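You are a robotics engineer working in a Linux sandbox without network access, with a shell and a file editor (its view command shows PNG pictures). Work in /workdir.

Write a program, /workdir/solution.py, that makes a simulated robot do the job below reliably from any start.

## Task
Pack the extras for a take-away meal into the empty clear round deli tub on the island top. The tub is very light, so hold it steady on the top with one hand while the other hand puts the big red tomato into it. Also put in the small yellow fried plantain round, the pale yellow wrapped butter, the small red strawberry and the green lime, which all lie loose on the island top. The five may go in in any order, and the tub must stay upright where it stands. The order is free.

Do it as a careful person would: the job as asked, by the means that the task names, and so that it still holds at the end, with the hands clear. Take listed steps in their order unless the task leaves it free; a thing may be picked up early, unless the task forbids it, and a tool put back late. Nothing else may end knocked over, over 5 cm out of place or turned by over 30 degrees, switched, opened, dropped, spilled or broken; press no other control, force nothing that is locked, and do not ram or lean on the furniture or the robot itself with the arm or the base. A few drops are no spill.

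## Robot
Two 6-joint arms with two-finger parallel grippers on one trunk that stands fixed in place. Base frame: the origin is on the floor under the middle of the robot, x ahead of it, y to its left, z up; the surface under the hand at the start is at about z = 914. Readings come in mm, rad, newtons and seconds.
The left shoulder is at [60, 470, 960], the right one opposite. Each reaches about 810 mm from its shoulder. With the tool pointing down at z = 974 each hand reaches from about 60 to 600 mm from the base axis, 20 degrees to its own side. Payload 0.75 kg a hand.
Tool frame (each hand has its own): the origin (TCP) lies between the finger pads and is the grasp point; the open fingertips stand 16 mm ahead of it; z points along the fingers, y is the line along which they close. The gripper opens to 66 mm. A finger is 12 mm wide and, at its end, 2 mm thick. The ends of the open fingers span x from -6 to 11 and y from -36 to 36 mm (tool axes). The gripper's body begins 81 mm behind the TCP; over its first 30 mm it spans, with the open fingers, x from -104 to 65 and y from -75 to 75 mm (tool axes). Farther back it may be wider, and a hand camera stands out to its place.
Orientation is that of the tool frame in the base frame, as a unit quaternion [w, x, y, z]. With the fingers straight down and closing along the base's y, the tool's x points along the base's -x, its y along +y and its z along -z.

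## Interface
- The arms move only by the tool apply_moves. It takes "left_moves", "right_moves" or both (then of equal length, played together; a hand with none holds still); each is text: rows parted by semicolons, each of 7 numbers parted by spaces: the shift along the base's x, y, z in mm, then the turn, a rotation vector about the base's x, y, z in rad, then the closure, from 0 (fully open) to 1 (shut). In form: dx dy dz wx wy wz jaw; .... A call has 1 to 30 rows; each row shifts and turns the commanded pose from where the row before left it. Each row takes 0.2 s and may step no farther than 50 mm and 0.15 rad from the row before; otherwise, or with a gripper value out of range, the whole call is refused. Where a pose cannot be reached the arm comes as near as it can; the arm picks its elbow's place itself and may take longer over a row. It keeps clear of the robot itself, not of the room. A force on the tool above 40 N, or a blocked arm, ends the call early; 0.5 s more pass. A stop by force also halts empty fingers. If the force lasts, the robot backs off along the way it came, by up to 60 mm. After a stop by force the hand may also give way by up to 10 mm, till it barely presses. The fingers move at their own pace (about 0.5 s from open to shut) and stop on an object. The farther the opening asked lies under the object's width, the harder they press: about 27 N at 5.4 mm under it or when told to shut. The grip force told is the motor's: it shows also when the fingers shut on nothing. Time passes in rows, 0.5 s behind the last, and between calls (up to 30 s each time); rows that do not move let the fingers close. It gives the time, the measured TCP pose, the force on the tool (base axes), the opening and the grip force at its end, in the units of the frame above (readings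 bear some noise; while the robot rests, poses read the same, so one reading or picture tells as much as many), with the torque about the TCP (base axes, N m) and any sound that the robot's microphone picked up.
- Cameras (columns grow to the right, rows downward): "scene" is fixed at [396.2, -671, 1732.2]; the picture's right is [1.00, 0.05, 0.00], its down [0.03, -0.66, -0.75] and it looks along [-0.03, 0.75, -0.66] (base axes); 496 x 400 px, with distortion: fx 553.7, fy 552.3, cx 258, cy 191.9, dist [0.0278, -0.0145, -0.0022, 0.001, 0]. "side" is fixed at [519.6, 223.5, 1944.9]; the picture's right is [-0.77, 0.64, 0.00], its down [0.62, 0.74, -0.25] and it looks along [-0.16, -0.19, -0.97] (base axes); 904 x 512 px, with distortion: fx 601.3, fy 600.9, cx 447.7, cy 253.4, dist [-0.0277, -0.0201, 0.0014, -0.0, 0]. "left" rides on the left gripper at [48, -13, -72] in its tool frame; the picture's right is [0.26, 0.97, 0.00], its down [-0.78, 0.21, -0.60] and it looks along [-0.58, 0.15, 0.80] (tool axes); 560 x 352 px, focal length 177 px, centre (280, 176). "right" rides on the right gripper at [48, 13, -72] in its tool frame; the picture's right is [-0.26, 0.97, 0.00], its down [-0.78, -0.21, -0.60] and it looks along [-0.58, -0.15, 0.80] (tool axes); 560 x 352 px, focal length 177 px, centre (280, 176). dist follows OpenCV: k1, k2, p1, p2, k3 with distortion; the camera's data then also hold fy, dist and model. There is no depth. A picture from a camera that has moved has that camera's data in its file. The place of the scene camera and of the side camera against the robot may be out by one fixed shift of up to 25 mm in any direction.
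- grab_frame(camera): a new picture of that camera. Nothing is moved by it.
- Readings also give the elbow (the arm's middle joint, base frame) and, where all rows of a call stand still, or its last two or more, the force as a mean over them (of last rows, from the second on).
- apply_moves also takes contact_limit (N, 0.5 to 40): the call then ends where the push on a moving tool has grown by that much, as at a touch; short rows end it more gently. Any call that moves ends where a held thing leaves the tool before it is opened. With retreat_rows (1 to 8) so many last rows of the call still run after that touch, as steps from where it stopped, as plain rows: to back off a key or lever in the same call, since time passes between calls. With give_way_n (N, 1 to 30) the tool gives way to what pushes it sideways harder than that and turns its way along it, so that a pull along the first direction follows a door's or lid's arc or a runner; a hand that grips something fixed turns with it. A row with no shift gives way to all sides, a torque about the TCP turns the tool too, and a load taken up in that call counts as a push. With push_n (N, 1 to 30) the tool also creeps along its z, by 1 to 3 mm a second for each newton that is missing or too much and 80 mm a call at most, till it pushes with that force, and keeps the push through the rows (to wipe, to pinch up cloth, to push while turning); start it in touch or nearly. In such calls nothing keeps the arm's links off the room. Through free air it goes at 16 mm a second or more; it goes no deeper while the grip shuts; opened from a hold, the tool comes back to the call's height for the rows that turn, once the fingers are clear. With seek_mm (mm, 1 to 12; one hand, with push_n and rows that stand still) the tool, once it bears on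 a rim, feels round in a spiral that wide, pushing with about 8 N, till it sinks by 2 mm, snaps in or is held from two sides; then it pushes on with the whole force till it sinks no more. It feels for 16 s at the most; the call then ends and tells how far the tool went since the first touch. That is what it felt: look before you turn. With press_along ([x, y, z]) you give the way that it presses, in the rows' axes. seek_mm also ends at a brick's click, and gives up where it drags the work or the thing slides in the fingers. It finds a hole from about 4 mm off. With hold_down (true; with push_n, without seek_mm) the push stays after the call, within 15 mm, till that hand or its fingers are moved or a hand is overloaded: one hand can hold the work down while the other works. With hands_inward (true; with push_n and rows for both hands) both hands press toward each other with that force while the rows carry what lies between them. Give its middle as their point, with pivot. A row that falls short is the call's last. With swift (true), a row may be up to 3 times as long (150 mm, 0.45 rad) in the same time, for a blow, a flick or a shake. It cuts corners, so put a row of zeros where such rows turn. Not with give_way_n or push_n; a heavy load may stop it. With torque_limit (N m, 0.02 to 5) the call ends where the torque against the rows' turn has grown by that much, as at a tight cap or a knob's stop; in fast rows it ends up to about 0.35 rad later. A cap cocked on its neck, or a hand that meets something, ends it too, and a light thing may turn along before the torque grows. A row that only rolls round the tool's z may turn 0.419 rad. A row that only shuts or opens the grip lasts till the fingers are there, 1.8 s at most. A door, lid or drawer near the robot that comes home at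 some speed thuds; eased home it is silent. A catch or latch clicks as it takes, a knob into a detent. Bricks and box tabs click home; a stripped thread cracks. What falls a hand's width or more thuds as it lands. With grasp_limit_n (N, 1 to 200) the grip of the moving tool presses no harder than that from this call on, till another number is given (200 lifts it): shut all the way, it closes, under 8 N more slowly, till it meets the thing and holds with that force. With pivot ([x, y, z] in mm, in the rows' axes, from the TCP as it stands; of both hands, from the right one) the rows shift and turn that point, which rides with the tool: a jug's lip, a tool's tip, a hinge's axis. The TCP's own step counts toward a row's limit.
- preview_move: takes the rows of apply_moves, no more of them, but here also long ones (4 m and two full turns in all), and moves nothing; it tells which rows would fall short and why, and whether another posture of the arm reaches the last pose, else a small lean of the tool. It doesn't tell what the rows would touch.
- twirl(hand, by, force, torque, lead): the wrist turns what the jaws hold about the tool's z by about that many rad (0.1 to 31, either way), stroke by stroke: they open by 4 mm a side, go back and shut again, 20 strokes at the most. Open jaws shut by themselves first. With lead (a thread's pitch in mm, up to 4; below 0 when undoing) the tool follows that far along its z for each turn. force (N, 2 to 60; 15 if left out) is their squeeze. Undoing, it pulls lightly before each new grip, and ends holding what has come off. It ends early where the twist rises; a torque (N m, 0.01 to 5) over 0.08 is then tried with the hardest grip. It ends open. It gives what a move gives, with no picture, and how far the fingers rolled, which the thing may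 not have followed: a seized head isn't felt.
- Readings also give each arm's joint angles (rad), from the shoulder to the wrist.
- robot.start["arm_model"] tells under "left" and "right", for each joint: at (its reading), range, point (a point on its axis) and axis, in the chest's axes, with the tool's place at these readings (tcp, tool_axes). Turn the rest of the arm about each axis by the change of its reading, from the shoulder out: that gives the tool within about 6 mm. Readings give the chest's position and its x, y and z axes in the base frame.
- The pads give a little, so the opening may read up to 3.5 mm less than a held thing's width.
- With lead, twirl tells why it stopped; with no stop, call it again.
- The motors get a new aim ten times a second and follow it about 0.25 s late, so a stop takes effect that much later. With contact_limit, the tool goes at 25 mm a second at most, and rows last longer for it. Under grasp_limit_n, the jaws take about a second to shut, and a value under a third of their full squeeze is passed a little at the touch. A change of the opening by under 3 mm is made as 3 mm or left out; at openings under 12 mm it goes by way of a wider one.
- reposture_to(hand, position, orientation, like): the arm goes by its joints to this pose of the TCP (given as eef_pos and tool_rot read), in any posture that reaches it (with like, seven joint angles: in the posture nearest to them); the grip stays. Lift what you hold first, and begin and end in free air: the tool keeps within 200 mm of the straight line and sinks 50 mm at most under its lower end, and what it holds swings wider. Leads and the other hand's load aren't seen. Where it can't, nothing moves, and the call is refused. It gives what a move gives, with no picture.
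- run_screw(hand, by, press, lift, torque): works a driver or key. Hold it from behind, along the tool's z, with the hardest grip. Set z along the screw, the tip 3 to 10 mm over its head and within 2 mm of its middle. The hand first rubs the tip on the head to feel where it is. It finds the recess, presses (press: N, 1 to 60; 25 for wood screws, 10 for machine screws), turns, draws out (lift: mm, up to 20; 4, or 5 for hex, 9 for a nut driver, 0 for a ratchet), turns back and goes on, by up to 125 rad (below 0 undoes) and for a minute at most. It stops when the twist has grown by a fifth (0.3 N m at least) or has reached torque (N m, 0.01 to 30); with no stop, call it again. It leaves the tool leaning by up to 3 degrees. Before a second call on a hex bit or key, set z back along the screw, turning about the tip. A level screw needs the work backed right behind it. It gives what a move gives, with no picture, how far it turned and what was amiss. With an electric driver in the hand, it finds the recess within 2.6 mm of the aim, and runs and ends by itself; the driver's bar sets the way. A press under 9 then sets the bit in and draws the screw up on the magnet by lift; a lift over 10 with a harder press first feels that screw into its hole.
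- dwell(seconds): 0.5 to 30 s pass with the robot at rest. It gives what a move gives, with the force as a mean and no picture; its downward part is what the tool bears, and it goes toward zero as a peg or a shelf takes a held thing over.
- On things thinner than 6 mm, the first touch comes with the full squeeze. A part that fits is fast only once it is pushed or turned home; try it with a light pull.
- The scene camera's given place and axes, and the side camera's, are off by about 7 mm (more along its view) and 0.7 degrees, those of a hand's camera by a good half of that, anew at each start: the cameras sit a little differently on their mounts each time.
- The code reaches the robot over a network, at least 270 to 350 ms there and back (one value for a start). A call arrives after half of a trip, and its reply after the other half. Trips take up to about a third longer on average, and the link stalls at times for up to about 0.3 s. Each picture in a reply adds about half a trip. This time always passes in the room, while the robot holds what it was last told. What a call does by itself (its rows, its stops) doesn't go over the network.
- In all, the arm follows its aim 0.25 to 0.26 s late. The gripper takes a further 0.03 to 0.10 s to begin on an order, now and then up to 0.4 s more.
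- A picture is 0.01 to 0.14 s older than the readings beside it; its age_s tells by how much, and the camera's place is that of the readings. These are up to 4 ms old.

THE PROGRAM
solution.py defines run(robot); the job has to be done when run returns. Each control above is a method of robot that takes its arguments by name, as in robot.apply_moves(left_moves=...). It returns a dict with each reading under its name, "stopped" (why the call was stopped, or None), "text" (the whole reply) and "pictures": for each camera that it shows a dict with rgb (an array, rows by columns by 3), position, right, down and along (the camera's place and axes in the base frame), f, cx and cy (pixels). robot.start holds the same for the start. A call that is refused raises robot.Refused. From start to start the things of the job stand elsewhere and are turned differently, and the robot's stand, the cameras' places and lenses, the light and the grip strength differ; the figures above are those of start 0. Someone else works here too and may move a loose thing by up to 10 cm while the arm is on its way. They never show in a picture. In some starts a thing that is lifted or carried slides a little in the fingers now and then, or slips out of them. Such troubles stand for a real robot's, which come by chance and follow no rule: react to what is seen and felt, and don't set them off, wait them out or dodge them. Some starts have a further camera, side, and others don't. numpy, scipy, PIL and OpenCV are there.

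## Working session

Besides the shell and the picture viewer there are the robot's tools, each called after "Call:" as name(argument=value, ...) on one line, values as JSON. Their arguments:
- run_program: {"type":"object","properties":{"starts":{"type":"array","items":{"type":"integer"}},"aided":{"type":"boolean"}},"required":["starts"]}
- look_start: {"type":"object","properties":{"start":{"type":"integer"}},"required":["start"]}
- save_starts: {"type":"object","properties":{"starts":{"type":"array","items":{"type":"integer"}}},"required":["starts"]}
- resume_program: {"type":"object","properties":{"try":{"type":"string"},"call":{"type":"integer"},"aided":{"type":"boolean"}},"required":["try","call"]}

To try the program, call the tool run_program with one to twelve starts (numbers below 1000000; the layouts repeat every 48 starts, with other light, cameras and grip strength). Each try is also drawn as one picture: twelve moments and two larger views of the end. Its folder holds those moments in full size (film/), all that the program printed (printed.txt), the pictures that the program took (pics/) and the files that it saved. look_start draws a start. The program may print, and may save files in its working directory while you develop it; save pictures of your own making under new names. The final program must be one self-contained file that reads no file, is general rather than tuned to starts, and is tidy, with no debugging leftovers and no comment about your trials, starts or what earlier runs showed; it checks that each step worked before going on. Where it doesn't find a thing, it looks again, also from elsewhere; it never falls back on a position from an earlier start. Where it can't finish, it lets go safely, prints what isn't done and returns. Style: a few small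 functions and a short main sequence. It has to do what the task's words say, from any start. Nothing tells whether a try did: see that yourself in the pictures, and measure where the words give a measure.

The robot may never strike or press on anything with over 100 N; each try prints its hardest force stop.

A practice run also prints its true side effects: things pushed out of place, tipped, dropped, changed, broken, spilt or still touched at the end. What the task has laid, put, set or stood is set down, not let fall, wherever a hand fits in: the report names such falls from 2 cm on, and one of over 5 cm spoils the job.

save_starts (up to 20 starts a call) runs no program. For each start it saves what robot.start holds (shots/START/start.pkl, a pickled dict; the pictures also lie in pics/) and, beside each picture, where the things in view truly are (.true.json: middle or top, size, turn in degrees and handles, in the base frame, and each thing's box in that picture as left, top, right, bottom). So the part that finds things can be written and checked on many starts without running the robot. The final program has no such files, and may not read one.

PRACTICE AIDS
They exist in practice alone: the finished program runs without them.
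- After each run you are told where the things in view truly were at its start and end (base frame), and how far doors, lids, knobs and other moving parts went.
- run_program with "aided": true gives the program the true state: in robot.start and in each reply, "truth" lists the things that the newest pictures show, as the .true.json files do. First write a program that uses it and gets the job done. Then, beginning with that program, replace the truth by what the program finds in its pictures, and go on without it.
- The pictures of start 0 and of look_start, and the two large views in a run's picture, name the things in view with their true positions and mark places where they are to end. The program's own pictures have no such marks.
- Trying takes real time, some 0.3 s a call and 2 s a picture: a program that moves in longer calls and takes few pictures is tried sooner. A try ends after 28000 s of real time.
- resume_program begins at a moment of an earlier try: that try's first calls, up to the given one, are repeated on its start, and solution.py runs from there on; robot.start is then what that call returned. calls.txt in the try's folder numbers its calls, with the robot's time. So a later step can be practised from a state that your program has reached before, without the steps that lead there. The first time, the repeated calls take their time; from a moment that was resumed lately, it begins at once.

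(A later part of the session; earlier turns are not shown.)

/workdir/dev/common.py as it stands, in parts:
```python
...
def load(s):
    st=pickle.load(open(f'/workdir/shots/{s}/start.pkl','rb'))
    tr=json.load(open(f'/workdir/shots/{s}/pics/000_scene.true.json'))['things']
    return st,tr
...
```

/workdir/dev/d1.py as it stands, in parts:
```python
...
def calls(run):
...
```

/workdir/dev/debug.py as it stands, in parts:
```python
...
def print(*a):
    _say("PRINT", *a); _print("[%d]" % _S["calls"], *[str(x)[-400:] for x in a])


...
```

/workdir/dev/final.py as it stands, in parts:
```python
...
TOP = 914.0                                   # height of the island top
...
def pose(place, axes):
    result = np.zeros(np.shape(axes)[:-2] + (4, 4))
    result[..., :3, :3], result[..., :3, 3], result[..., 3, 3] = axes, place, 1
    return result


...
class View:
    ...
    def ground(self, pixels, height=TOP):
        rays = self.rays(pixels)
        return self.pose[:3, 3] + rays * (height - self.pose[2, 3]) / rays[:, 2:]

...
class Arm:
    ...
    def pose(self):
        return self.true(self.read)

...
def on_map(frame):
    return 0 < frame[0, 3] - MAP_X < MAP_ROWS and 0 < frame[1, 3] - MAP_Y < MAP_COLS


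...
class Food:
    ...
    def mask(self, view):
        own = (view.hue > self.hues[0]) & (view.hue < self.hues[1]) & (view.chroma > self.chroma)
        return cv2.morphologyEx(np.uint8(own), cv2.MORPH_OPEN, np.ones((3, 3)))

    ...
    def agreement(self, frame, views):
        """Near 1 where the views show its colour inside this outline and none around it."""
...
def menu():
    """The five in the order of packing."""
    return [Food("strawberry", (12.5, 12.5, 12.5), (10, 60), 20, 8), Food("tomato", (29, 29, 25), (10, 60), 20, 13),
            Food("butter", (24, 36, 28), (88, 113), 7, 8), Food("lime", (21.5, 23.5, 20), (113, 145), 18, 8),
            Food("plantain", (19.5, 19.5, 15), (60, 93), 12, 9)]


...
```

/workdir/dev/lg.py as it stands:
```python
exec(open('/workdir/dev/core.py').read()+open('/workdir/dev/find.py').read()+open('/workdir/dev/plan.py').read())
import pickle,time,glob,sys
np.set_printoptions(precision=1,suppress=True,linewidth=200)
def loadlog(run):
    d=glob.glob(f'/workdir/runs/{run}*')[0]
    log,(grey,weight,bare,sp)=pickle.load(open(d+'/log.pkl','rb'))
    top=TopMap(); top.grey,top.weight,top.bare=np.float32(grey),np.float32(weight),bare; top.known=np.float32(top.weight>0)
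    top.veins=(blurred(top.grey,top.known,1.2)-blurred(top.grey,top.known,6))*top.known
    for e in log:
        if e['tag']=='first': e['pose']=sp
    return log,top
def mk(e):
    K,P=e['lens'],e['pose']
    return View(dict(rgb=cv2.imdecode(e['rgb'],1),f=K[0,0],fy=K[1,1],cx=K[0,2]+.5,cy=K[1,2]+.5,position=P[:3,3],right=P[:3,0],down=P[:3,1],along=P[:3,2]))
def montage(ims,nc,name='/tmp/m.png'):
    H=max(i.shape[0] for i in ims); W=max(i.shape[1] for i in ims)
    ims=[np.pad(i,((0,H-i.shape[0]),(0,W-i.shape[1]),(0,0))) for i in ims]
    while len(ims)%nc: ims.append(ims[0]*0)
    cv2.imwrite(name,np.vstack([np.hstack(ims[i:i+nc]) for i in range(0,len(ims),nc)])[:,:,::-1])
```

Call:
run_program(starts=[2,8,15,3], aided=true)

```text
start 2: the program ran to its end; ended at 285 s after 179 calls; force stops 1, the hardest at 40 N; side effects: butter pat broken; picture: runs/016_start2/film.png
truly, at the start (base frame, mm): empty deli tub middle [444.0, 72.0, 953.0], turned 37.0 degrees; tomato middle [374.0, 337.0, 938.0], turned -173.0 degrees; fried plantain round middle [292.0, 125.0, 928.0], turned 158.0 degrees; wrapped butter middle [343.0, -70.0, 945.0], turned -46.0 degrees; hulled strawberry middle [544.0, -149.0, 927.0], turned 125.0 degrees; lime middle [465.0, -211.0, 933.0], turned 51.0 degrees; lid middle [633.0, -343.0, 1113.0], turned -170.0 degrees; lunch box drawer middle [423.0, 85.0, 768.0], slid to 0.0 (shut 0.0, open 298.0); lid middle [548.0, -425.0, 1032.0], turned 180.0 degrees
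truly, at the end (base frame, mm): empty deli tub middle [444.0, 72.0, 953.0], turned 37.0 degrees; tomato middle [371.0, 341.0, 938.0], turned -172.0 degrees; fried plantain round middle [293.0, 126.0, 928.0], turned 159.0 degrees; wrapped butter middle [330.0, 51.0, 931.0], turned -104.0 degrees; hulled strawberry middle [543.0, -149.0, 927.0], turned 124.0 degrees; lime middle [462.0, -214.0, 933.0], turned 50.0 degrees; lid middle [548.0, -425.0, 1032.0], turned 180.0 degrees; yogurt tub middle [548.0, -425.0, 974.0], turned 180.0 degrees; empty blue sachet middle [460.0, -615.0, 925.0], turned -150.0 degrees; lid middle [633.0, -343.0, 1113.0], turned -170.0 degrees; vacuum flask lid middle [633.0, -508.0, 1071.0], turned 155.0 degrees; kitchen scale tare button middle [594.0, 505.0, 933.0], slid to -0.0 (shut 0.0, open 2.0); folded salmon slice middle [411.0, -748.0, 979.0], turned 163.0 degrees; folded salmon slice middle [467.0, -721.0, 981.0], turned 85.0 degrees; oil bottle middle [633.0, -343.0, 1016.0], turned -170.0 degrees; vacuum flask middle [635.0, -505.0, 989.0], turned 155.0 degrees
truly, parts that move: lunch box drawer slides from 0 (shut) to 298 (open) mm: 0 at the start, 0 to 0 on the way, 0 at the end; kitchen scale tare button slides from 0 (shut) to 2 (open) mm: -0 at the start, -0 to -0 on the way, -0 at the end; probe thermometer on button slides from 0 (shut) to 3 (open) mm: -0 at the start, -0 to -0 on the way, -0 at the end; cutlery top drawer slides from 0 (shut) to 298 (open) mm: 0 at the start, 0 to 0 on the way, 0 at the end
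[14] force 5
[32] butter depth -5.0  | w 44.2 f 4.4 dz 10 tilt 0 | w 44.2 f 4.5 dz 10 tilt 0 | w 44.2 f 4.3 dz 10 tilt 1 after 0
[45] Setback: stopped in row 3 (right hand): the held thing left the tool; the commanded pose is now the measured one
[51] Setback: stopped in row 2 (right hand): the held thing left the tool; the commanded pose is now the measured one
[55] Setback: the butter is not where it was
[80] Setback: stopped in row 3 (right hand): the held thing left the tool; the commanded pose is now the measured one
[81] Setback: stopped in row 3 (right hand): the held thing left the tool; the commanded pose is now the measured one
[93] Setback: the butter is not in the hand
[117] strawberry depth 8.0  | w 24.9 f 3.9 dz -7 tilt 0 | w 24.9 f 4.2 dz -7 tilt 0 | w 24.9 f 3.9 dz -7 tilt 1 after 0
[136] tomato depth 13.0  | w 54.8 f 4.8 dz -14 tilt 8 | w 54.8 f 4.3 dz -14 tilt 8 | w 54.8 f 4.2 dz -13 tilt 8 after 7
[155] lime depth 8.0  | w 42.2 f 4.1 dz -7 tilt 40 | w 42.2 f 4.1 dz -7 tilt 40 | w 42.2 f 4.2 dz -7 tilt 40 after 40
[174] plantain depth 9.0  | w 34.8 f 5.2 dz -6 tilt 2 | w 34.8 f 5.6 dz -6 tilt 2 | w 34.8 f 5.3 dz -6 tilt 2 after 0

start 8: the program ran to its end; ended at 255 s after 180 calls; force stops 0; side effects: none; picture: runs/016_start8/film.png
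truly, at the start (base frame, mm): empty deli tub middle [518.0, 38.0, 953.0], turned 122.0 degrees; tomato middle [425.0, 186.0, 938.0], turned 141.0 degrees; fried plantain round middle [399.0, -55.0, 928.0], turned -70.0 degrees; wrapped butter middle [474.0, -172.0, 945.0], turned 54.0 degrees; hulled strawberry middle [640.0, -236.0, 927.0], turned -99.0 degrees; lime middle [392.0, -313.0, 933.0], turned -39.0 degrees; kitchen timer start button middle [616.0, 631.0, 948.0], slid to -0.0 (shut 0.0, open 3.0); kitchen timer dial middle [630.0, 668.0, 954.0], turned to 0.0 degrees (shut 0.0, open 270.0); lunch box drawer middle [473.0, -115.0, 768.0], slid to 0.0 (shut 0.0, open 298.0)
truly, at the end (base frame, mm): empty deli tub middle [518.0, 38.0, 953.0], turned 122.0 degrees; tomato middle [423.0, 190.0, 938.0], turned 142.0 degrees; fried plantain round middle [401.0, -54.0, 928.0], turned -70.0 degrees; wrapped butter middle [476.0, -170.0, 945.0], turned 49.0 degrees; hulled strawberry middle [641.0, -235.0, 927.0], turned -98.0 degrees; lime middle [393.0, -315.0, 933.0], turned -39.0 degrees; lid middle [598.0, -625.0, 1032.0], turned 180.0 degrees; yogurt tub middle [598.0, -625.0, 974.0], turned 180.0 degrees; lid middle [683.0, -543.0, 1113.0], turned -170.0 degrees; kitchen scale tare button middle [644.0, 305.0, 933.0], slid to -0.0 (shut 0.0, open 2.0); kitchen timer start button middle [616.0, 631.0, 948.0], slid to -0.0 (shut 0.0, open 3.0); oil bottle middle [683.0, -543.0, 1016.0], turned -170.0 degrees
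truly, parts that move: kitchen timer start button slides from 0 (shut) to 3 (open) mm: -0 at the start, -0 to -0 on the way, -0 at the end; kitchen timer dial turns from 0 (shut) to 270 (open) degrees: 0 at the start, 0 to 0 on the way, 0 at the end; lunch box drawer slides from 0 (shut) to 298 (open) mm: 0 at the start, 0 to 0 on the way, 0 at the end; kitchen scale tare button slides from 0 (shut) to 2 (open) mm: -0 at the start, -0 to -0 on the way, -0 at the end; probe thermometer on button slides from 0 (shut) to 3 (open) mm: -0 at the start, -0 to -0 on the way, -0 at the end; linen top drawer slides from 0 (shut) to 298 (open) mm: -0 at the start, -0 to -0 on the way, -0 at the end
[14] force 9
[31] butter depth -5.0  | w 44.1 f 7.1 dz 10 tilt 0 | w 44.1 f 6.5 dz 9 tilt 1 | w 44.1 f 7.3 dz 9 tilt 0 after 0
[49] butter depth 1.0  | w 45.2 f 7.7 dz 3 tilt 1 | w 45.2 f 6.6 dz 3 tilt 1 | w 45.2 f 7.0 dz 2 tilt 1 after 0
[66] butter depth -5.0  | w 43.3 f 6.8 dz 12 tilt 0 | w 43.3 f 7.2 dz 12 tilt 1 | w 43.3 f 7.0 dz 12 tilt 1 after 0
[84] butter depth 1.0  | w 45.2 f 7.1 dz 4 tilt 0 | w 45.2 f 7.1 dz 4 tilt 0 | w 45.2 f 7.2 dz 3 tilt 1 after 0
[102] butter depth 8.0  | w 45.6 f 6.8 dz 0 tilt 0 | w 45.6 f 7.1 dz 1 tilt 1 | w 45.6 f 7.0 dz 1 tilt 0 after 0
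[120] strawberry depth 8.0  | w 23.9 f 7.9 dz -6 tilt 1 | w 23.9 f 6.9 dz -6 tilt 0 | w 23.9 f 7.4 dz -6 tilt 1 after 0
[139] tomato depth 13.0  | w 55.9 f 7.4 dz -13 tilt 8 | w 55.9 f 7.1 dz -13 tilt 8 | w 55.9 f 6.9 dz -13 tilt 7 after 7
[158] lime depth 8.0  | w 40.3 f 7.0 dz -9 tilt 38 | w 40.3 f 7.7 dz -9 tilt 37 | w 40.3 f 7.7 dz -9 tilt 38 after 40
[175] plantain depth 9.0  | w 34.6 f 7.0 dz -7 tilt 0 | w 34.6 f 6.9 dz -7 tilt 0 | w 34.6 f 7.6 dz -6 tilt 1 after 0

start 15: the program ran to its end; ended at 250 s after 176 calls; force stops 0; side effects: berry broken; picture: runs/016_start15/film.png
truly, at the start (base frame, mm): empty deli tub middle [465.0, 122.0, 953.0], turned -33.0 degrees; tomato middle [316.0, 62.0, 938.0], turned 0.0 degrees; fried plantain round middle [342.0, -20.0, 928.0], turned -102.0 degrees; wrapped butter middle [353.0, -181.0, 945.0], turned -57.0 degrees; hulled strawberry middle [467.0, -252.0, 927.0], turned 166.0 degrees; lime middle [455.0, -182.0, 933.0], turned -174.0 degrees; lid middle [633.0, -443.0, 1113.0], turned -170.0 degrees; lid middle [548.0, -525.0, 1032.0], turned 180.0 degrees
truly, at the end (base frame, mm): empty deli tub middle [465.0, 122.0, 953.0], turned -33.0 degrees; tomato middle [315.0, 64.0, 938.0], turned 0.0 degrees; fried plantain round middle [343.0, -20.0, 928.0], turned -102.0 degrees; wrapped butter middle [358.0, -175.0, 945.0], turned -63.0 degrees; hulled strawberry middle [467.0, -253.0, 927.0], turned 166.0 degrees; lime middle [455.0, -182.0, 933.0], turned -175.0 degrees; lid middle [548.0, -525.0, 1032.0], turned 180.0 degrees; yogurt tub middle [548.0, -525.0, 974.0], turned 180.0 degrees; lid middle [633.0, -443.0, 1113.0], turned -170.0 degrees; kitchen scale tare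 button middle [594.0, 405.0, 933.0], slid to -0.0 (shut 0.0, open 2.0); oil bottle middle [633.0, -443.0, 1016.0], turned -170.0 degrees; vacuum flask lid middle [633.0, -608.0, 1071.0], turned 155.0 degrees; empty blue sachet middle [460.0, -715.0, 925.0], turned -150.0 degrees; vacuum flask middle [635.0, -605.0, 989.0], turned 155.0 degrees; cutlery top drawer middle [421.0, -595.0, 751.0], slid to 0.0 (shut 0.0, open 298.0); kitchen scale middle [680.0, 460.0, 923.0], turned -90.0 degrees
truly, parts that move: lunch box drawer slides from 0 (shut) to 298 (open) mm: 0 at the start, 0 to 0 on the way, 0 at the end; kitchen scale tare button slides from 0 (shut) to 2 (open) mm: -0 at the start, -0 to -0 on the way, -0 at the end; probe thermometer on button slides from 0 (shut) to 3 (open) mm: -0 at the start, -0 to -0 on the way, -0 at the end; cutlery top drawer slides from 0 (shut) to 298 (open) mm: 0 at the start, 0 to 0 on the way, 0 at the end
[14] force 14
[31] butter depth -5.0  | w 43.6 f 12.2 dz 11 tilt 2 | w 43.6 f 12.2 dz 11 tilt 2 | w 43.6 f 11.8 dz 10 tilt 1 after 0
[48] butter depth 1.0  | w 45.4 f 12.4 dz 4 tilt 2 | w 45.4 f 12.0 dz 3 tilt 2 | w 45.4 f 12.1 dz 4 tilt 2 after 0
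[65] butter depth -5.0  | w 43.9 f 12.4 dz 9 tilt 2 | w 43.9 f 12.2 dz 9 tilt 2 | w 43.9 f 12.0 dz 9 tilt 2 after 0
[82] butter depth 1.0  | w 45.0 f 12.3 dz 4 tilt 2 | w 45.0 f 12.9 dz 4 tilt 3 | w 45.0 f 12.2 dz 4 tilt 2 after 0
[99] butter depth 8.0  | w 45.4 f 12.0 dz -6 tilt 1 | w 45.4 f 12.3 dz -5 tilt 2 | w 45.4 f 11.9 dz -5 tilt 1 after 0
[116] strawberry depth 8.0  | w 20.9 f 11.5 dz -3 tilt 1 | w 20.9 f 11.7 dz -4 tilt 2 | w 20.9 f 11.4 dz -3 tilt 1 after 0
[135] tomato depth 13.0  | w 53.3 f 12.2 dz -9 tilt 7 | w 53.6 f 12.3 dz -10 tilt 7 | w 53.6 f 12.4 dz -10 tilt 7 after 7
[154] lime depth 8.0  | w 40.0 f 12.4 dz -8 tilt 40 | w 40.0 f 12.4 dz -7 tilt 40 | w 40.0 f 12.1 dz -8 tilt 39 after 40
[171] plantain depth 9.0  | w 33.5 f 11.6 dz -9 tilt 0 | w 33.5 f 11.0 dz -9 tilt 0 | w 33.5 f 11.6 dz -10 tilt 0 after 0

start 3: the program ran to its end; ended at 290 s after 179 calls; force stops 0; side effects: berry broken; butter pat broken; tomato broken; picture: runs/016_start3/film.png
truly, at the start (base frame, mm): empty deli tub middle [510.0, 131.0, 953.0], turned -134.0 degrees; tomato middle [342.0, 245.0, 938.0], turned 150.0 degrees; fried plantain round middle [368.0, 31.0, 928.0], turned 30.0 degrees; wrapped butter middle [501.0, -34.0, 945.0], turned -83.0 degrees; hulled strawberry middle [567.0, -121.0, 927.0], turned -97.0 degrees; lime middle [427.0, -341.0, 933.0], turned 134.0 degrees
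truly, at the end (base frame, mm): empty deli tub middle [510.0, 131.0, 953.0], turned -134.0 degrees; tomato middle [340.0, 247.0, 938.0], turned 151.0 degrees; fried plantain round middle [430.0, -36.0, 928.0], turned 23.0 degrees; wrapped butter middle [491.0, -44.0, 945.0], turned -81.0 degrees; hulled strawberry middle [566.0, -121.0, 927.0], turned -94.0 degrees; lime middle [426.0, -341.0, 933.0], turned 135.0 degrees; lid middle [598.0, -525.0, 1032.0], turned 180.0 degrees; yogurt tub middle [598.0, -525.0, 974.0], turned 180.0 degrees; lid middle [683.0, -443.0, 1113.0], turned -170.0 degrees; kitchen scale tare button middle [644.0, 405.0, 933.0], slid to -0.0 (shut 0.0, open 2.0); oil bottle middle [683.0, -443.0, 1016.0], turned -170.0 degrees; empty blue sachet middle [510.0, -715.0, 925.0], turned -150.0 degrees; vacuum flask lid middle [684.0, -608.0, 1071.0], turned 155.0 degrees
truly, parts that move: lunch box drawer slides from 0 (shut) to 298 (open) mm: 0 at the start, 0 to 0 on the way, 0 at the end; kitchen scale tare button slides from 0 (shut) to 2 (open) mm: -0 at the start, -0 to -0 on the way, -0 at the end; probe thermometer on button slides from 0 (shut) to 3 (open) mm: -0 at the start, -0 to -0 on the way, -0 at the end; linen top drawer slides from 0 (shut) to 298 (open) mm: -0 at the start, -0 to -0 on the way, -0 at the end; cutlery top drawer slides from 0 (shut) to 298 (open) mm: 0 at the start, 0 to 0 on the way, 0 at the end
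[14] force 27
[32] butter depth -5.0  | w 34.2 f 25.3 dz 9 tilt 1 | w 33.0 f 20.8 dz 10 tilt 1 | w 33.0 f 21.3 dz 9 tilt 1 after 0
[52] butter depth 1.0  | w 31.4 f 16.9 dz -13 tilt 3 | w 29.8 f 21.4 dz -14 tilt 3 | w 29.8 f 21.2 dz -15 tilt 3 after 0
[73] butter depth -5.0  | w 30.7 f 23.2 dz 8 tilt 3 | w 30.7 f 23.5 dz 8 tilt 3 | w 30.7 f 23.3 dz 7 tilt 3 after 0
[93] butter depth 1.0  | w 31.0 f 23.5 dz 5 tilt 0 | w 31.0 f 24.1 dz 5 tilt 1 | w 31.0 f 23.8 dz 5 tilt 0 after 0
[113] butter depth 8.0  | w 30.4 f 24.1 dz -3 tilt 2 | w 30.4 f 23.8 dz -2 tilt 2 | w 30.4 f 23.8 dz -3 tilt 1 after 0
[121] Setback: the strawberry is not in the hand
[144] tomato depth 13.0  | w 48.0 f 21.7 dz -13 tilt 9 | w 48.0 f 20.9 dz -14 tilt 9 | w 48.0 f 21.2 dz -13 tilt 8 after 7
[163] lime depth 8.0  | w 39.7 f 24.3 dz -7 tilt 42 | w 39.7 f 23.7 dz -8 tilt 43 | w 39.7 f 24.1 dz -8 tilt 42 after 40
[173] Setback: the plantain is not in the hand
```

```bash
cd /workdir; python3 dev/d8.py '016*' butter | cut -c1-200; grep -v -e "look left" -e "look right" runs/016_start2/log.txt | cut -c1-220 | sed -n 18,90p
```

```text
/016_start15  21 r butter w 43.9 f 11.4 c [-0.8  0.9 10.6] yaw -57 tilt 0 | w 43.6 dz 11 tilt 2 | w 43.6 dz 11 tilt 2 | w 43.6 dz 10 tilt 1
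/016_start15  38 r butter w 45.4 f 12.0 c [-1.   0.8  3.7] yaw -59 tilt 0 | w 45.4 dz 4 tilt 2 | w 45.4 dz 3 tilt 2 | w 45.4 dz 4 tilt 2
/016_start15  55 r butter w 43.9 f 12.9 c [-1.1  2.1  9.1] yaw -60 tilt 0 | w 43.9 dz 9 tilt 2 | w 43.9 dz 10 tilt 2 | w 43.9 dz 9 tilt 2
/016_start15  72 r butter w 45.4 f 10.5 c [-1.4  0.   3.7] yaw -62 tilt 0 | w 45.0 dz 4 tilt 2 | w 45.0 dz 4 tilt 3 | w 45.0 dz 4 tilt 2
/016_start15  89 r butter w 45.7 f 11.1 c [-0.4  0.3 -4.9] yaw -63 tilt 0 | w 45.4 dz -6 tilt 1 | w 45.4 dz -4 tilt 2 | w 45.4 dz -5 tilt 1
s/016_start2  22 r butter w 44.2 f 4.8 c [-0.5  3.   9.4] yaw -46 tilt 2 | w 44.2 dz 10 tilt 0 | w 44.2 dz 9 tilt 0 | w 44.2 dz 10 tilt 1
s/016_start2  40 r butter w 47.3 f 4.4 c [1.7 1.3 3.5] yaw -45 tilt 0 | w 46.9 dz -9 tilt 55 | w 46.9 dz -8 tilt 55 | w 46.9 dz -8 tilt 55
s/016_start2  79 r butter w 58.3 f 3.8 c [ 3.6 -3.7 -8.7] yaw -109 tilt 99 | w 40.9 dz -34 tilt 99 X | w 14.5 dz -98 tilt 100 X | w 0.0 dz -89 tilt 100
s/016_start2  93 r butter w 0.0 f 0.1 c [  4.7   6.  -36.4] yaw -102 tilt 99 | w 20.0 dz -35 tilt 94 | w 20.0 dz -60 tilt 99 | w 20.0 dz -76 tilt 99
s/016_start3  22 r butter w 40.3 f 17.2 c [ 1.6 -3.4 15.9] yaw -83 tilt 0 | w 34.2 dz 15 tilt 1 | w 33.0 dz 16 tilt 1 | w 33.0 dz 14 tilt 1
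s/016_start3  41 r butter w 33.6 f 24.5 c [1.  0.1 9. ] yaw -82 tilt 0 | w 31.4 dz -7 tilt 3 | w 29.8 dz -8 tilt 3 | w 29.8 dz -9 tilt 3
s/016_start3  62 r butter w 31.0 f 24.4 c [ 1.4 -7.  12.9] yaw -82 tilt 2 | w 30.7 dz 13 tilt 3 | w 30.7 dz 13 tilt 3 | w 30.7 dz 13 tilt 3
s/016_start3  82 r butter w 31.4 f 24.7 c [ 1.9  1.7 10.8] yaw -77 tilt 0 | w 31.0 dz 11 tilt 0 | w 31.0 dz 11 tilt 1 | w 31.0 dz 10 tilt 0
s/016_start3 102 r butter w 31.0 f 26.0 c [ 1.4 -2.1  2.4] yaw -81 tilt 1 | w 30.4 dz 2 tilt 2 | w 30.4 dz 3 tilt 2 | w 30.4 dz 2 tilt 1
s/016_start8  21 r butter w 44.8 f 6.3 c [-0.9 -1.3  7.6] yaw 53 tilt 0 | w 44.1 dz 8 tilt 0 | w 44.1 dz 7 tilt 1 | w 44.1 dz 7 tilt 0
s/016_start8  38 r butter w 46.0 f 6.0 c [ 0.  -1.6  0.6] yaw 50 tilt 0 | w 45.2 dz 0 tilt 1 | w 45.2 dz 1 tilt 1 | w 45.2 dz 0 tilt 1
s/016_start8  56 r butter w 43.7 f 6.7 c [ 1.7  1.  10.7] yaw 50 tilt 0 | w 43.3 dz 10 tilt 0 | w 43.3 dz 10 tilt 1 | w 43.3 dz 11 tilt 1
s/016_start8  74 r butter w 45.6 f 6.5 c [0.2 0.  1.5] yaw 49 tilt 0 | w 45.2 dz 2 tilt 0 | w 45.2 dz 2 tilt 0 | w 45.2 dz 1 tilt 1
s/016_start8  92 r butter w 46.0 f 6.1 c [ 1.3  0.3 -1.4] yaw 49 tilt 0 | w 45.6 dz -2 tilt 0 | w 45.6 dz -2 tilt 1 | w 45.6 dz -1 tilt 0
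[ 32  57s] PRINT butter depth -5.0  | w 44.2 f 4.4 dz 10 tilt 0 | w 44.2 f 4.5 dz 10 tilt 0 | w 44.2 f 4.3 dz 10 tilt 1 after 0
[ 32  57s] -- pick right butter
[ 36  59s]    follow butter moved 0.7 agree 0.83 [ 0.1  0.6 -3.5]
[ 37  62s]      moved err [1.8 0.3 0.3] slack [ 1.  1.  1. -1. -1. -1.]
[ 38  64s]      moved err [-0.2 -0.5 -0. ] slack [ 1.   0.   1.  -1.  -1.  -0.8]
[ 39  65s]      moved err [-2.1  0.2 -1.5] slack [ 0.4  0.   1.   0.7 -1.  -0.3]
[ 39  65s]    lowered right [ -98.8 -144.4   28.5] ang [ -0.   0. -44.] err [-2.1  0.2 -1.5] [0.2 0.3 0. ] F 17
[ 40  67s]    jaw right 0.0 -> 47.3 4.4
[ 41  68s]      moved err [ 0.6 -0.5  0.2] slack [ 0.4  0.  -1.   0.6  1.   0.7]
[ 44  72s]      moved err [ 0.9  0.8 -0.8] slack [-1.   1.  -1.   1.   1.  -0.9]
[ 45  74s] STOPPED stopped in row 3 (right hand): the held thing left the tool; the commanded pose is now the measured one
[ 45  74s] PRINT Setback: stopped in row 3 (right hand): the held thing left the tool; the commanded pose is now the measured one
[ 45  74s] == free_hands
[ 46  75s] -- set_down right
[ 49  81s]      moved err [ 1.5 -3.  -1.8] slack [-1.   1.   1.   1.   1.  -0.3]
[ 50  82s]      moved err [1.2 1.1 3.5] slack [ 0.5  0.   1.   1.  -1.  -1. ]
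[ 51  84s] STOPPED stopped in row 2 (right hand): the held thing left the tool; the commanded pose is now the measured one
[ 51  84s] PRINT Setback: stopped in row 2 (right hand): the held thing left the tool; the commanded pose is now the measured one
[ 51  84s] -- pick right butter
[ 55  89s] PRINT Setback: the butter is not where it was
[ 55  89s] == free_hands
[ 56  91s] -- set_down right
[ 59  96s]      moved err [-1.  -0.2 -0.8] slack [-1.  1.  1.  1. -1. -1.]
[ 60  98s]      moved err [ 1.6 -1.3 -2. ] slack [-0.8  0.   1.  -0.8 -1.  -0.2]
[ 61  99s]      moved err [0.8 0.1 2.8] slack [-0.2  0.   1.   0.9 -1.   1. ]
[ 62 100s]      moved err [-1.2 -0.2 -2.8] slack [ 0.5  0.   1.   0.2 -1.   1. ]
[ 62 100s]    lowered right [-140.   -67.7   28.9] ang [ 1. -1. -0.] err [-1.2 -0.2 -2.8] [-0.3  0.2 -0.1] F 20 load [-140.   -67.9   27.2] true [-129.  -66.   39.]
[ 63 102s]    jaw right 45.6 -> 45.5 0.1
[ 64 104s]      moved err [-0.2 -0.2  0.6] slack [ 0.5  0.  -1.   0.3  1.   1. ]
[ 68 111s] -- pick right butter
[ 71 115s]    follow butter moved 53.9 agree 0.60 [-5.4 -2.2  7.2]
[ 74 121s]    follow butter moved 8.4 agree 0.60 [0.7 3.5 8.1]
[ 75 124s]      moved err [-0.1 -0.4 -0.5] slack [ 1.  1.  1. -1. -1.  1.]
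[ 76 125s]      moved err [-0.9  1.4  2.6] slack [ 1.   0.   1.  -1.  -1.   0.2]
[ 77 127s]      moved err [-0.2  1.2  6.3] slack [ 0.2  0.   1.  -0.6 -1.  -1. ]
[ 78 128s]      moved err [-0.6  0.7  3.1] slack [-0.2  0.   1.  -0.3 -1.  -1. ]
[ 78 128s]    lowered right [-122.1  -11.2   28.6] ang [  1.  16. -82.] err [-0.6  0.7  3.1] [ 0.8 -0.3 -0.2] F 27
[ 79 129s]    jaw right 0.0 -> 58.3 3.8
[ 80 132s] STOPPED stopped in row 3 (right hand): the held thing left the tool; the commanded pose is now the measured one
[ 80 132s] PRINT Setback: stopped in row 3 (right hand): the held thing left the tool; the commanded pose is now the measured one
[ 80 132s] == free_hands
[ 81 134s] STOPPED stopped in row 3 (right hand): the held thing left the tool; the commanded pose is now the measured one
[ 81 134s] PRINT Setback: stopped in row 3 (right hand): the held thing left the tool; the commanded pose is now the measured one
[ 81 134s] -- pick right butter
[ 84 136s]    follow butter moved 15.9 agree 0.83 [1.4 5.9 8.1]
[ 87 140s]    follow butter moved 7.3 agree 0.48 [-5.1  2.7  7.8]
[ 88 143s]      moved err [-1.4 -1.3  0.6] slack [-1.  1.  1.  1.  1.  1.]
[ 89 145s]      moved err [ 0.6  4.  15.8] slack [-1.   0.   1.   0.9 -1.   0.3]
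[ 90 147s]      moved err [ 1.1  3.6 21.3] slack [-1.   0.   1.  -0.1 -1.  -1. ]
[ 91 148s] STOPPED stopped in row 4 (right hand): the force on the tool passed its limit at 40 N (the readings are from after the stop); the commanded pose is now the measured one
[ 92 150s]      moved err [ 1.1  1.6 16.6] slack [-0.3  0.   1.  -0.9 -1.   1. ]
[ 92 150s]    lowered right [-118.7  -28.3   35.3] ang [  2.  12. -66.] err [ 1.1  1.6 16.6] [ 4.5 -2.5 -0.4] F 28 load [-118.6  -24.1   51.6] true [-112.  -22.   16.]
[ 93 151s]    jaw right 0.0 -> 0.0 0.1
[ 93 151s] PRINT Setback: the butter is not in the hand
[ 93 151s] == free_hands
[ 94 153s]    jaw right 20.0 -> 20.0 0.0
[ 95 155s]      moved err [-0.5 -1.2 -1.7] slack [-0.3  0.  -1.  -1.   1.   1. ]
[ 99 163s] -- pick right strawberry
[102 167s]    follow strawberry moved 0.5 agree 0.89 [-0.1  0.9 -1.3]
[103 171s]      moved err [0.4 1.3 0.1] slack [ 0.2  1.  -1.   1.   1.   1. ]
[104 172s]      moved err [ 0.5 -0.4 -1.2] slack [-0.1  0.   1.   0.  -1.   1. ]
[105 174s]      moved err [-0.2 -1.1 -2.2] slack [ 0.3  0.   1.  -0.3 -1.   1. ]
[105 174s]    lowered right [ 100.6 -221.1   22.2] ang [13. -0. -0.] err [-0.2 -1.1 -2.2] [-0.1  0.4 -0.2] F 18
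[106 177s]    jaw right 0.0 -> 24.9 4.3
[107 179s]      moved err [1.2 1.2 3.5] slack [ 0.3  0.  -1.   0.2  1.  -1. ]
[110 182s]      moved err [ 1.4  0.1 -1. ] slack [-1.   1.  -0.2 -1.   0.3 -0.9]
[111 184s]      moved err [ 0.7 -1.4 -1.2] slack [-0.8  0.   1.  -0.5 -1.   1. ]
[112 185s]      moved err [ 1.8 -1.2  4.2] slack [ 0.6  0.   1.  -1.  -1.   1. ]
[113 186s]      moved err [-0.8  1.3 -1.3] slack [ 1.   0.   1.  -0.8 -1.   1. ]
[113 186s]    lowered right [  98.6 -221.4   22.1] ang [13. -0. -1.] err [-0.8  1.3 -1.3] [ 0.   0.  -0.2] F 20 load [  99.3 -220.2   12.2] true [  99. -221.   14.]
[114 188s]    jaw right 30.9 -> 30.8 0.0
[115 190s]      moved err [-1.4 -0.9 -3.1] slack [ 1.   0.  -1.  -0.2  1.  -1. ]
[117 192s] PRINT strawberry depth 8.0  | w 24.9 f 3.9 dz -7 tilt 0 | w 24.9 f 4.2 dz -7 tilt 0 | w 24.9 f 3.9 dz -7 tilt 1 after 0
```

```bash
cd /workdir; cat > dev/d9.py <<'E'
# things that move with no hand near, and slides in the hand
import pickle,sys,glob,numpy as np
from scipy.spatial.transform import Rotation as R
np.set_printoptions(precision=0,suppress=True,linewidth=200)
for run in sorted(glob.glob('/workdir/runs/'+sys.argv[1])):
    try: start,C=pickle.load(open(run+'/calls.pkl','rb'))
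    except Exception as e: continue
    last={}; hands=None; n_moves=0
    for i,(n,k,r,T) in enumerate(C):
        if 'left_eef_pos' not in r: continue
        H=[(np.array(r[s+'_eef_pos']),R.from_quat(np.roll(r[s+'_tool_rot'],-1)).as_matrix(),r[s+'_gripper_width'],r[s+'_grasp_force']) for s in('left','right')]
        for name,t in T.items():
            c=np.array(t['centre'])
            if name in last and hands:
                d=[min(np.linalg.norm(h[0]-last[name]),np.linalg.norm(g[0]-c)) for h,g in zip(hands,H)]
                if np.linalg.norm(c-last[name])>10 and min(d)>60: print(run[-11:],i+1,'MOVED',name,last[name],'->',c,'hands',np.array(d),[h[0] for h in H])
                for h,g in zip(hands,H):
                    if np.linalg.norm(h[0]-last[name])<30 and h[3]>1.5 and name!='deli tub' and 'grasp_limit_n' not in k and np.linalg.norm(h[0]-g[0])>1:
                        n_moves+=1
                        a,b=(last[name]-h[0])@h[1],(c-g[0])@g[1]
                        if np.linalg.norm(a-b)>7 and not (name=='butter' and h[3]<5.5): print(run[-11:],i+1,'slid',name,a,'->',b,'w',h[2],g[2],'f',h[3],'z %.0f -> %.0f'%(h[0][2]-914,g[0][2]-914),'X' if r['stopped'] else '')
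            last[name]=c
        hands=H
    print(run[-11:],'calls',len(C),'carry moves',n_moves)
E
python3 dev/d9.py '*'
```

```text
013_start15 69 MOVED strawberry [476. 128. 935.] -> [485. 124. 933.] hands [63. 82.] [array([472., 145., 997.]), array([474.,  72., 996.])]
013_start15 74 MOVED tomato [452. 136. 951.] -> [465. 128. 947.] hands [376.  76.] [array([ 285.,  420., 1134.]), array([474.,  72., 998.])]
013_start15 74 MOVED strawberry [485. 124. 935.] -> [494. 109. 931.] hands [408.  79.] [array([ 285.,  420., 1134.]), array([474.,  72., 998.])]
013_start15 109 slid plantain [-1.  6. 11.] -> [ 5. -3. 11.] w 35.3 35.3 f 4.1 z 64 -> 145 
013_start15 calls 128 carry moves 23
013_start20 calls 20 carry moves 0
/013_start3 calls 22 carry moves 2
/013_start8 65 MOVED strawberry [540.  23. 933.] -> [529.  21. 933.] hands [271.  95.] [array([ 437.,  266., 1004.]), array([ 470.,   11., 1007.])]
/013_start8 112 MOVED strawberry [531.  17. 933.] -> [539.  24. 933.] hands [517. 101.] [array([ 284.,  424., 1139.]), array([ 497.,    3., 1022.])]
/013_start8 calls 140 carry moves 25
/014_start0 calls 21 carry moves 0
014_start15 calls 21 carry moves 0
014_start17 calls 22 carry moves 0
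/014_start2 calls 22 carry moves 0
014_start20 calls 21 carry moves 0
/014_start3 calls 21 carry moves 0
/014_start6 calls 21 carry moves 0
/014_start8 calls 21 carry moves 0
/015_start0 24 slid strawberry [ 5.  4. 13.] -> [-1.  3. 10.] w 24.8 24.8 f 4.7 z 125 -> 108 
/015_start0 118 slid butter [-7.  8. 16.] -> [-5. 12. 41.] w 61.5 39.1 f 5.6 z 35 -> 61 X
/015_start0 224 slid plantain [0. 5. 8.] -> [  3.  12. 102.] w 35.7 20.1 f 3.0 z 50 -> 116 X
/015_start0 276 slid butter [14.  5. 18.] -> [17. 10. 39.] w 60.9 35.7 f 7.3 z 41 -> 62 X
/015_start0 calls 333 carry moves 41
/015_start2 85 MOVED strawberry [460.  64. 932.] -> [439.  41. 933.] hands [73. 76.] [array([441.,  91., 998.]), array([482.,  30., 995.])]
/015_start2 calls 177 carry moves 39
/015_start8 75 MOVED strawberry [504.  28. 930.] -> [492.  53. 930.] hands [241.  77.] [array([ 436.,  265., 1030.]), array([ 467.,   36., 1001.])]
/015_start8 83 MOVED strawberry [491.  54. 929.] -> [489.  33. 930.] hands [79. 75.] [array([ 518.,   58., 1002.]), array([ 467.,   35., 1002.])]
/015_start8 136 MOVED deli tub [513.  40. 953.] -> [547. 118. 953.] hands [436. 126.] [array([ 291.,  422., 1133.]), array([ 491.,   52., 1045.])]
/015_start8 136 MOVED tomato [524.  29. 949.] -> [551. 104. 949.] hands [450. 124.] [array([ 291.,  422., 1133.]), array([ 491.,   52., 1045.])]
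/015_start8 136 MOVED strawberry [488.  33. 930.] -> [522. 125. 930.] hands [427. 139.] [array([ 291.,  422., 1133.]), array([ 491.,   52., 1045.])]
/015_start8 139 MOVED deli tub [547. 118. 953.] -> [558. 125. 953.] hands [436. 117.] [array([ 291.,  422., 1133.]), array([ 504.,   47., 1022.])]
/015_start8 139 MOVED tomato [551. 104. 949.] -> [562. 111. 949.] hands [450. 113.] [array([ 291.,  422., 1133.]), array([ 504.,   47., 1022.])]
/015_start8 139 MOVED strawberry [522. 125. 930.] -> [533. 132. 930.] hands [427. 128.] [array([ 291.,  422., 1133.]), array([ 504.,   47., 1022.])]
/015_start8 159 slid lime [ 1. -4. 10.] -> [-0. -8. 16.] w 41.0 40.7 f 4.3 z 119 -> 120 
/015_start8 232 slid plantain [-2.  5.  7.] -> [-7. -1.  7.] w 35.3 35.3 f 4.1 z 128 -> 123 
/015_start8 calls 277 carry moves 43
016_start15 calls 176 carry moves 54
/016_start2 calls 179 carry moves 50
/016_start3 42 slid butter [ 5.  1. -8.] -> [-2.  1.  6.] w 33.6 31.4 f 24.5 z 22 -> 42 
/016_start3 169 MOVED plantain [368.  31. 928.] -> [412. -17. 928.] hands [ 71. 471.] [array([370.,  28., 963.]), array([ 284., -422., 1131.])]
/016_start3 170 MOVED plantain [412. -17. 928.] -> [430. -36. 928.] hands [ 71. 460.] [array([368.,  30., 948.]), array([ 283., -422., 1130.])]
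/016_start3 calls 179 carry moves 46
/016_start8 calls 180 carry moves 55
```

```bash
cd /workdir/dev; cat > h3.py <<'E'
# scores of look-alikes in the surveys
exec(open('lg.py').read())
for run in sys.argv[1:]:
    log,top=loadlog(run); es=[e for e in log if e['call']<=14][:7]; views=[mk(e) for e in es]; T=es[-1]['truth']; tub=np.array(T['deli tub']['centre'][:2])
    out=run
    for f in menu():
        best=(0,None); true=0
        for view in views:
            _, _, stats, middles = cv2.connectedComponentsWithStats(f.mask(view))
            for area, middle in zip(stats[1:, 4], middles[1:]):
                frame = pose(view.ground(middle[None], TOP + f.half[2])[0], np.eye(3))
                sight = frame[:3, 3] - view.pose[:3, 3]
                depth = max(sight @ view.pose[:3, 2], 0)
                radius = np.sqrt(area / np.pi * depth ** 3 / np.linalg.norm(sight)) / view.lens[0, 0]
                if 0.7 < radius / f.half.mean() < 1.35 and on_map(frame):
                    s=f.agreement(frame,views)
                    if np.linalg.norm(frame[:2,3]-T[f.name]['centre'][:2])<20: true=max(true,s)
                    elif s>best[0]: best=(s,frame[:2,3])
        out+=' | %s %.2f vs %.2f %s'%(f.name[:4],true,best[0],best[1] if best[0]>.2 else '')
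    print(out)
E
python3 h3.py 014_start0 014_start15 014_start17 014_start2 014_start20 014_start3 014_start6 014_start8; python3 - <<'E'
import pickle,numpy as np
start,C=pickle.load(open('/workdir/runs/016_start3/calls.pkl','rb'))
for i in range(160,174):
    n,k,r,T=C[i]; print(i+1,n,r.get('time_s'),r.get('left_eef_pos'),T['plantain']['centre'])
E
```

```text
014_start0 | stra 0.77 vs 0.42 [364.6 346.9] | toma 0.82 vs 0.00  | butt 0.81 vs 0.00  | lime 0.85 vs 0.00  | plan 0.73 vs 0.55 [ 726.3 -251.1]
014_start15 | stra 0.80 vs 0.00  | toma 0.88 vs 0.00  | butt 0.80 vs 0.00  | lime 0.87 vs 0.00  | plan 0.86 vs 0.54 [ 671.4 -291.6]
014_start17 | stra 0.83 vs 0.00  | toma 0.81 vs 0.00  | butt 0.73 vs 0.55 [419.4 -38.4] | lime 0.85 vs 0.00  | plan 0.82 vs 0.62 [ 713.6 -190. ]
014_start2 | stra 0.81 vs 0.00  | toma 0.85 vs 0.00  | butt 0.73 vs 0.00  | lime 0.87 vs 0.00  | plan 0.85 vs 0.62 [ 712.  -220.6]
014_start20 | stra 0.75 vs 0.00  | toma 0.87 vs 0.00  | butt 0.73 vs 0.00  | lime 0.86 vs 0.49 [806.1 626.2] | plan 0.80 vs 0.48 [ 813.  -399.1]
014_start3 | stra 0.78 vs 0.00  | toma 0.85 vs 0.00  | butt 0.84 vs 0.00  | lime 0.84 vs 0.00  | plan 0.86 vs 0.57 [ 720.9 -291. ]
014_start6 | stra 0.85 vs 0.39 [484.8 157.6] | toma 0.87 vs 0.00  | butt 0.63 vs 0.38 [ 397.8 -141.1] | lime 0.85 vs 0.40 [776.5 638.7] | plan 0.81 vs 0.51 [ 679.8 -442. ]
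014_start8 | stra 0.80 vs 0.41 [427.4 162.7] | toma 0.84 vs 0.00  | butt 0.72 vs 0.00  | lime 0.85 vs 0.55 [756.5 568.4] | plan 0.84 vs 0.62 [ 680.4 -529.9]
161 apply_moves 259.4 [286.7, 420.8, 1132.6] [368.0, 31.0, 928.0]
162 apply_moves 260.8 [286.7, 420.8, 1132.7] [368.0, 31.0, 928.0]
163 apply_moves 262.1 [286.7, 420.8, 1132.7] [368.0, 31.0, 928.0]
164 apply_moves 264.0 [286.6, 420.8, 1132.7] [368.0, 31.0, 928.0]
165 apply_moves 265.8 [286.6, 420.8, 1132.8] [368.0, 31.0, 928.0]
166 apply_moves 269.8 [373.2, 37.7, 1008.6] [368.0, 31.0, 928.0]
167 grab_frame None None [368.0, 31.0, 928.0]
168 grab_frame None None [368.0, 31.0, 928.0]
169 apply_moves 273.2 [369.6, 28.2, 963.2] [412.0, -17.0, 928.0]
170 apply_moves 274.8 [368.0, 30.5, 948.3] [430.0, -36.0, 928.0]
171 apply_moves 276.0 [368.8, 30.8, 940.8] [430.0, -36.0, 928.0]
172 apply_moves 277.1 [368.0, 32.0, 934.6] [430.0, -36.0, 928.0]
173 apply_moves 279.8 [368.5, 33.9, 932.9] [430.0, -36.0, 928.0]
174 apply_moves 281.5 [369.3, 32.8, 932.7] [430.0, -36.0, 928.0]
```

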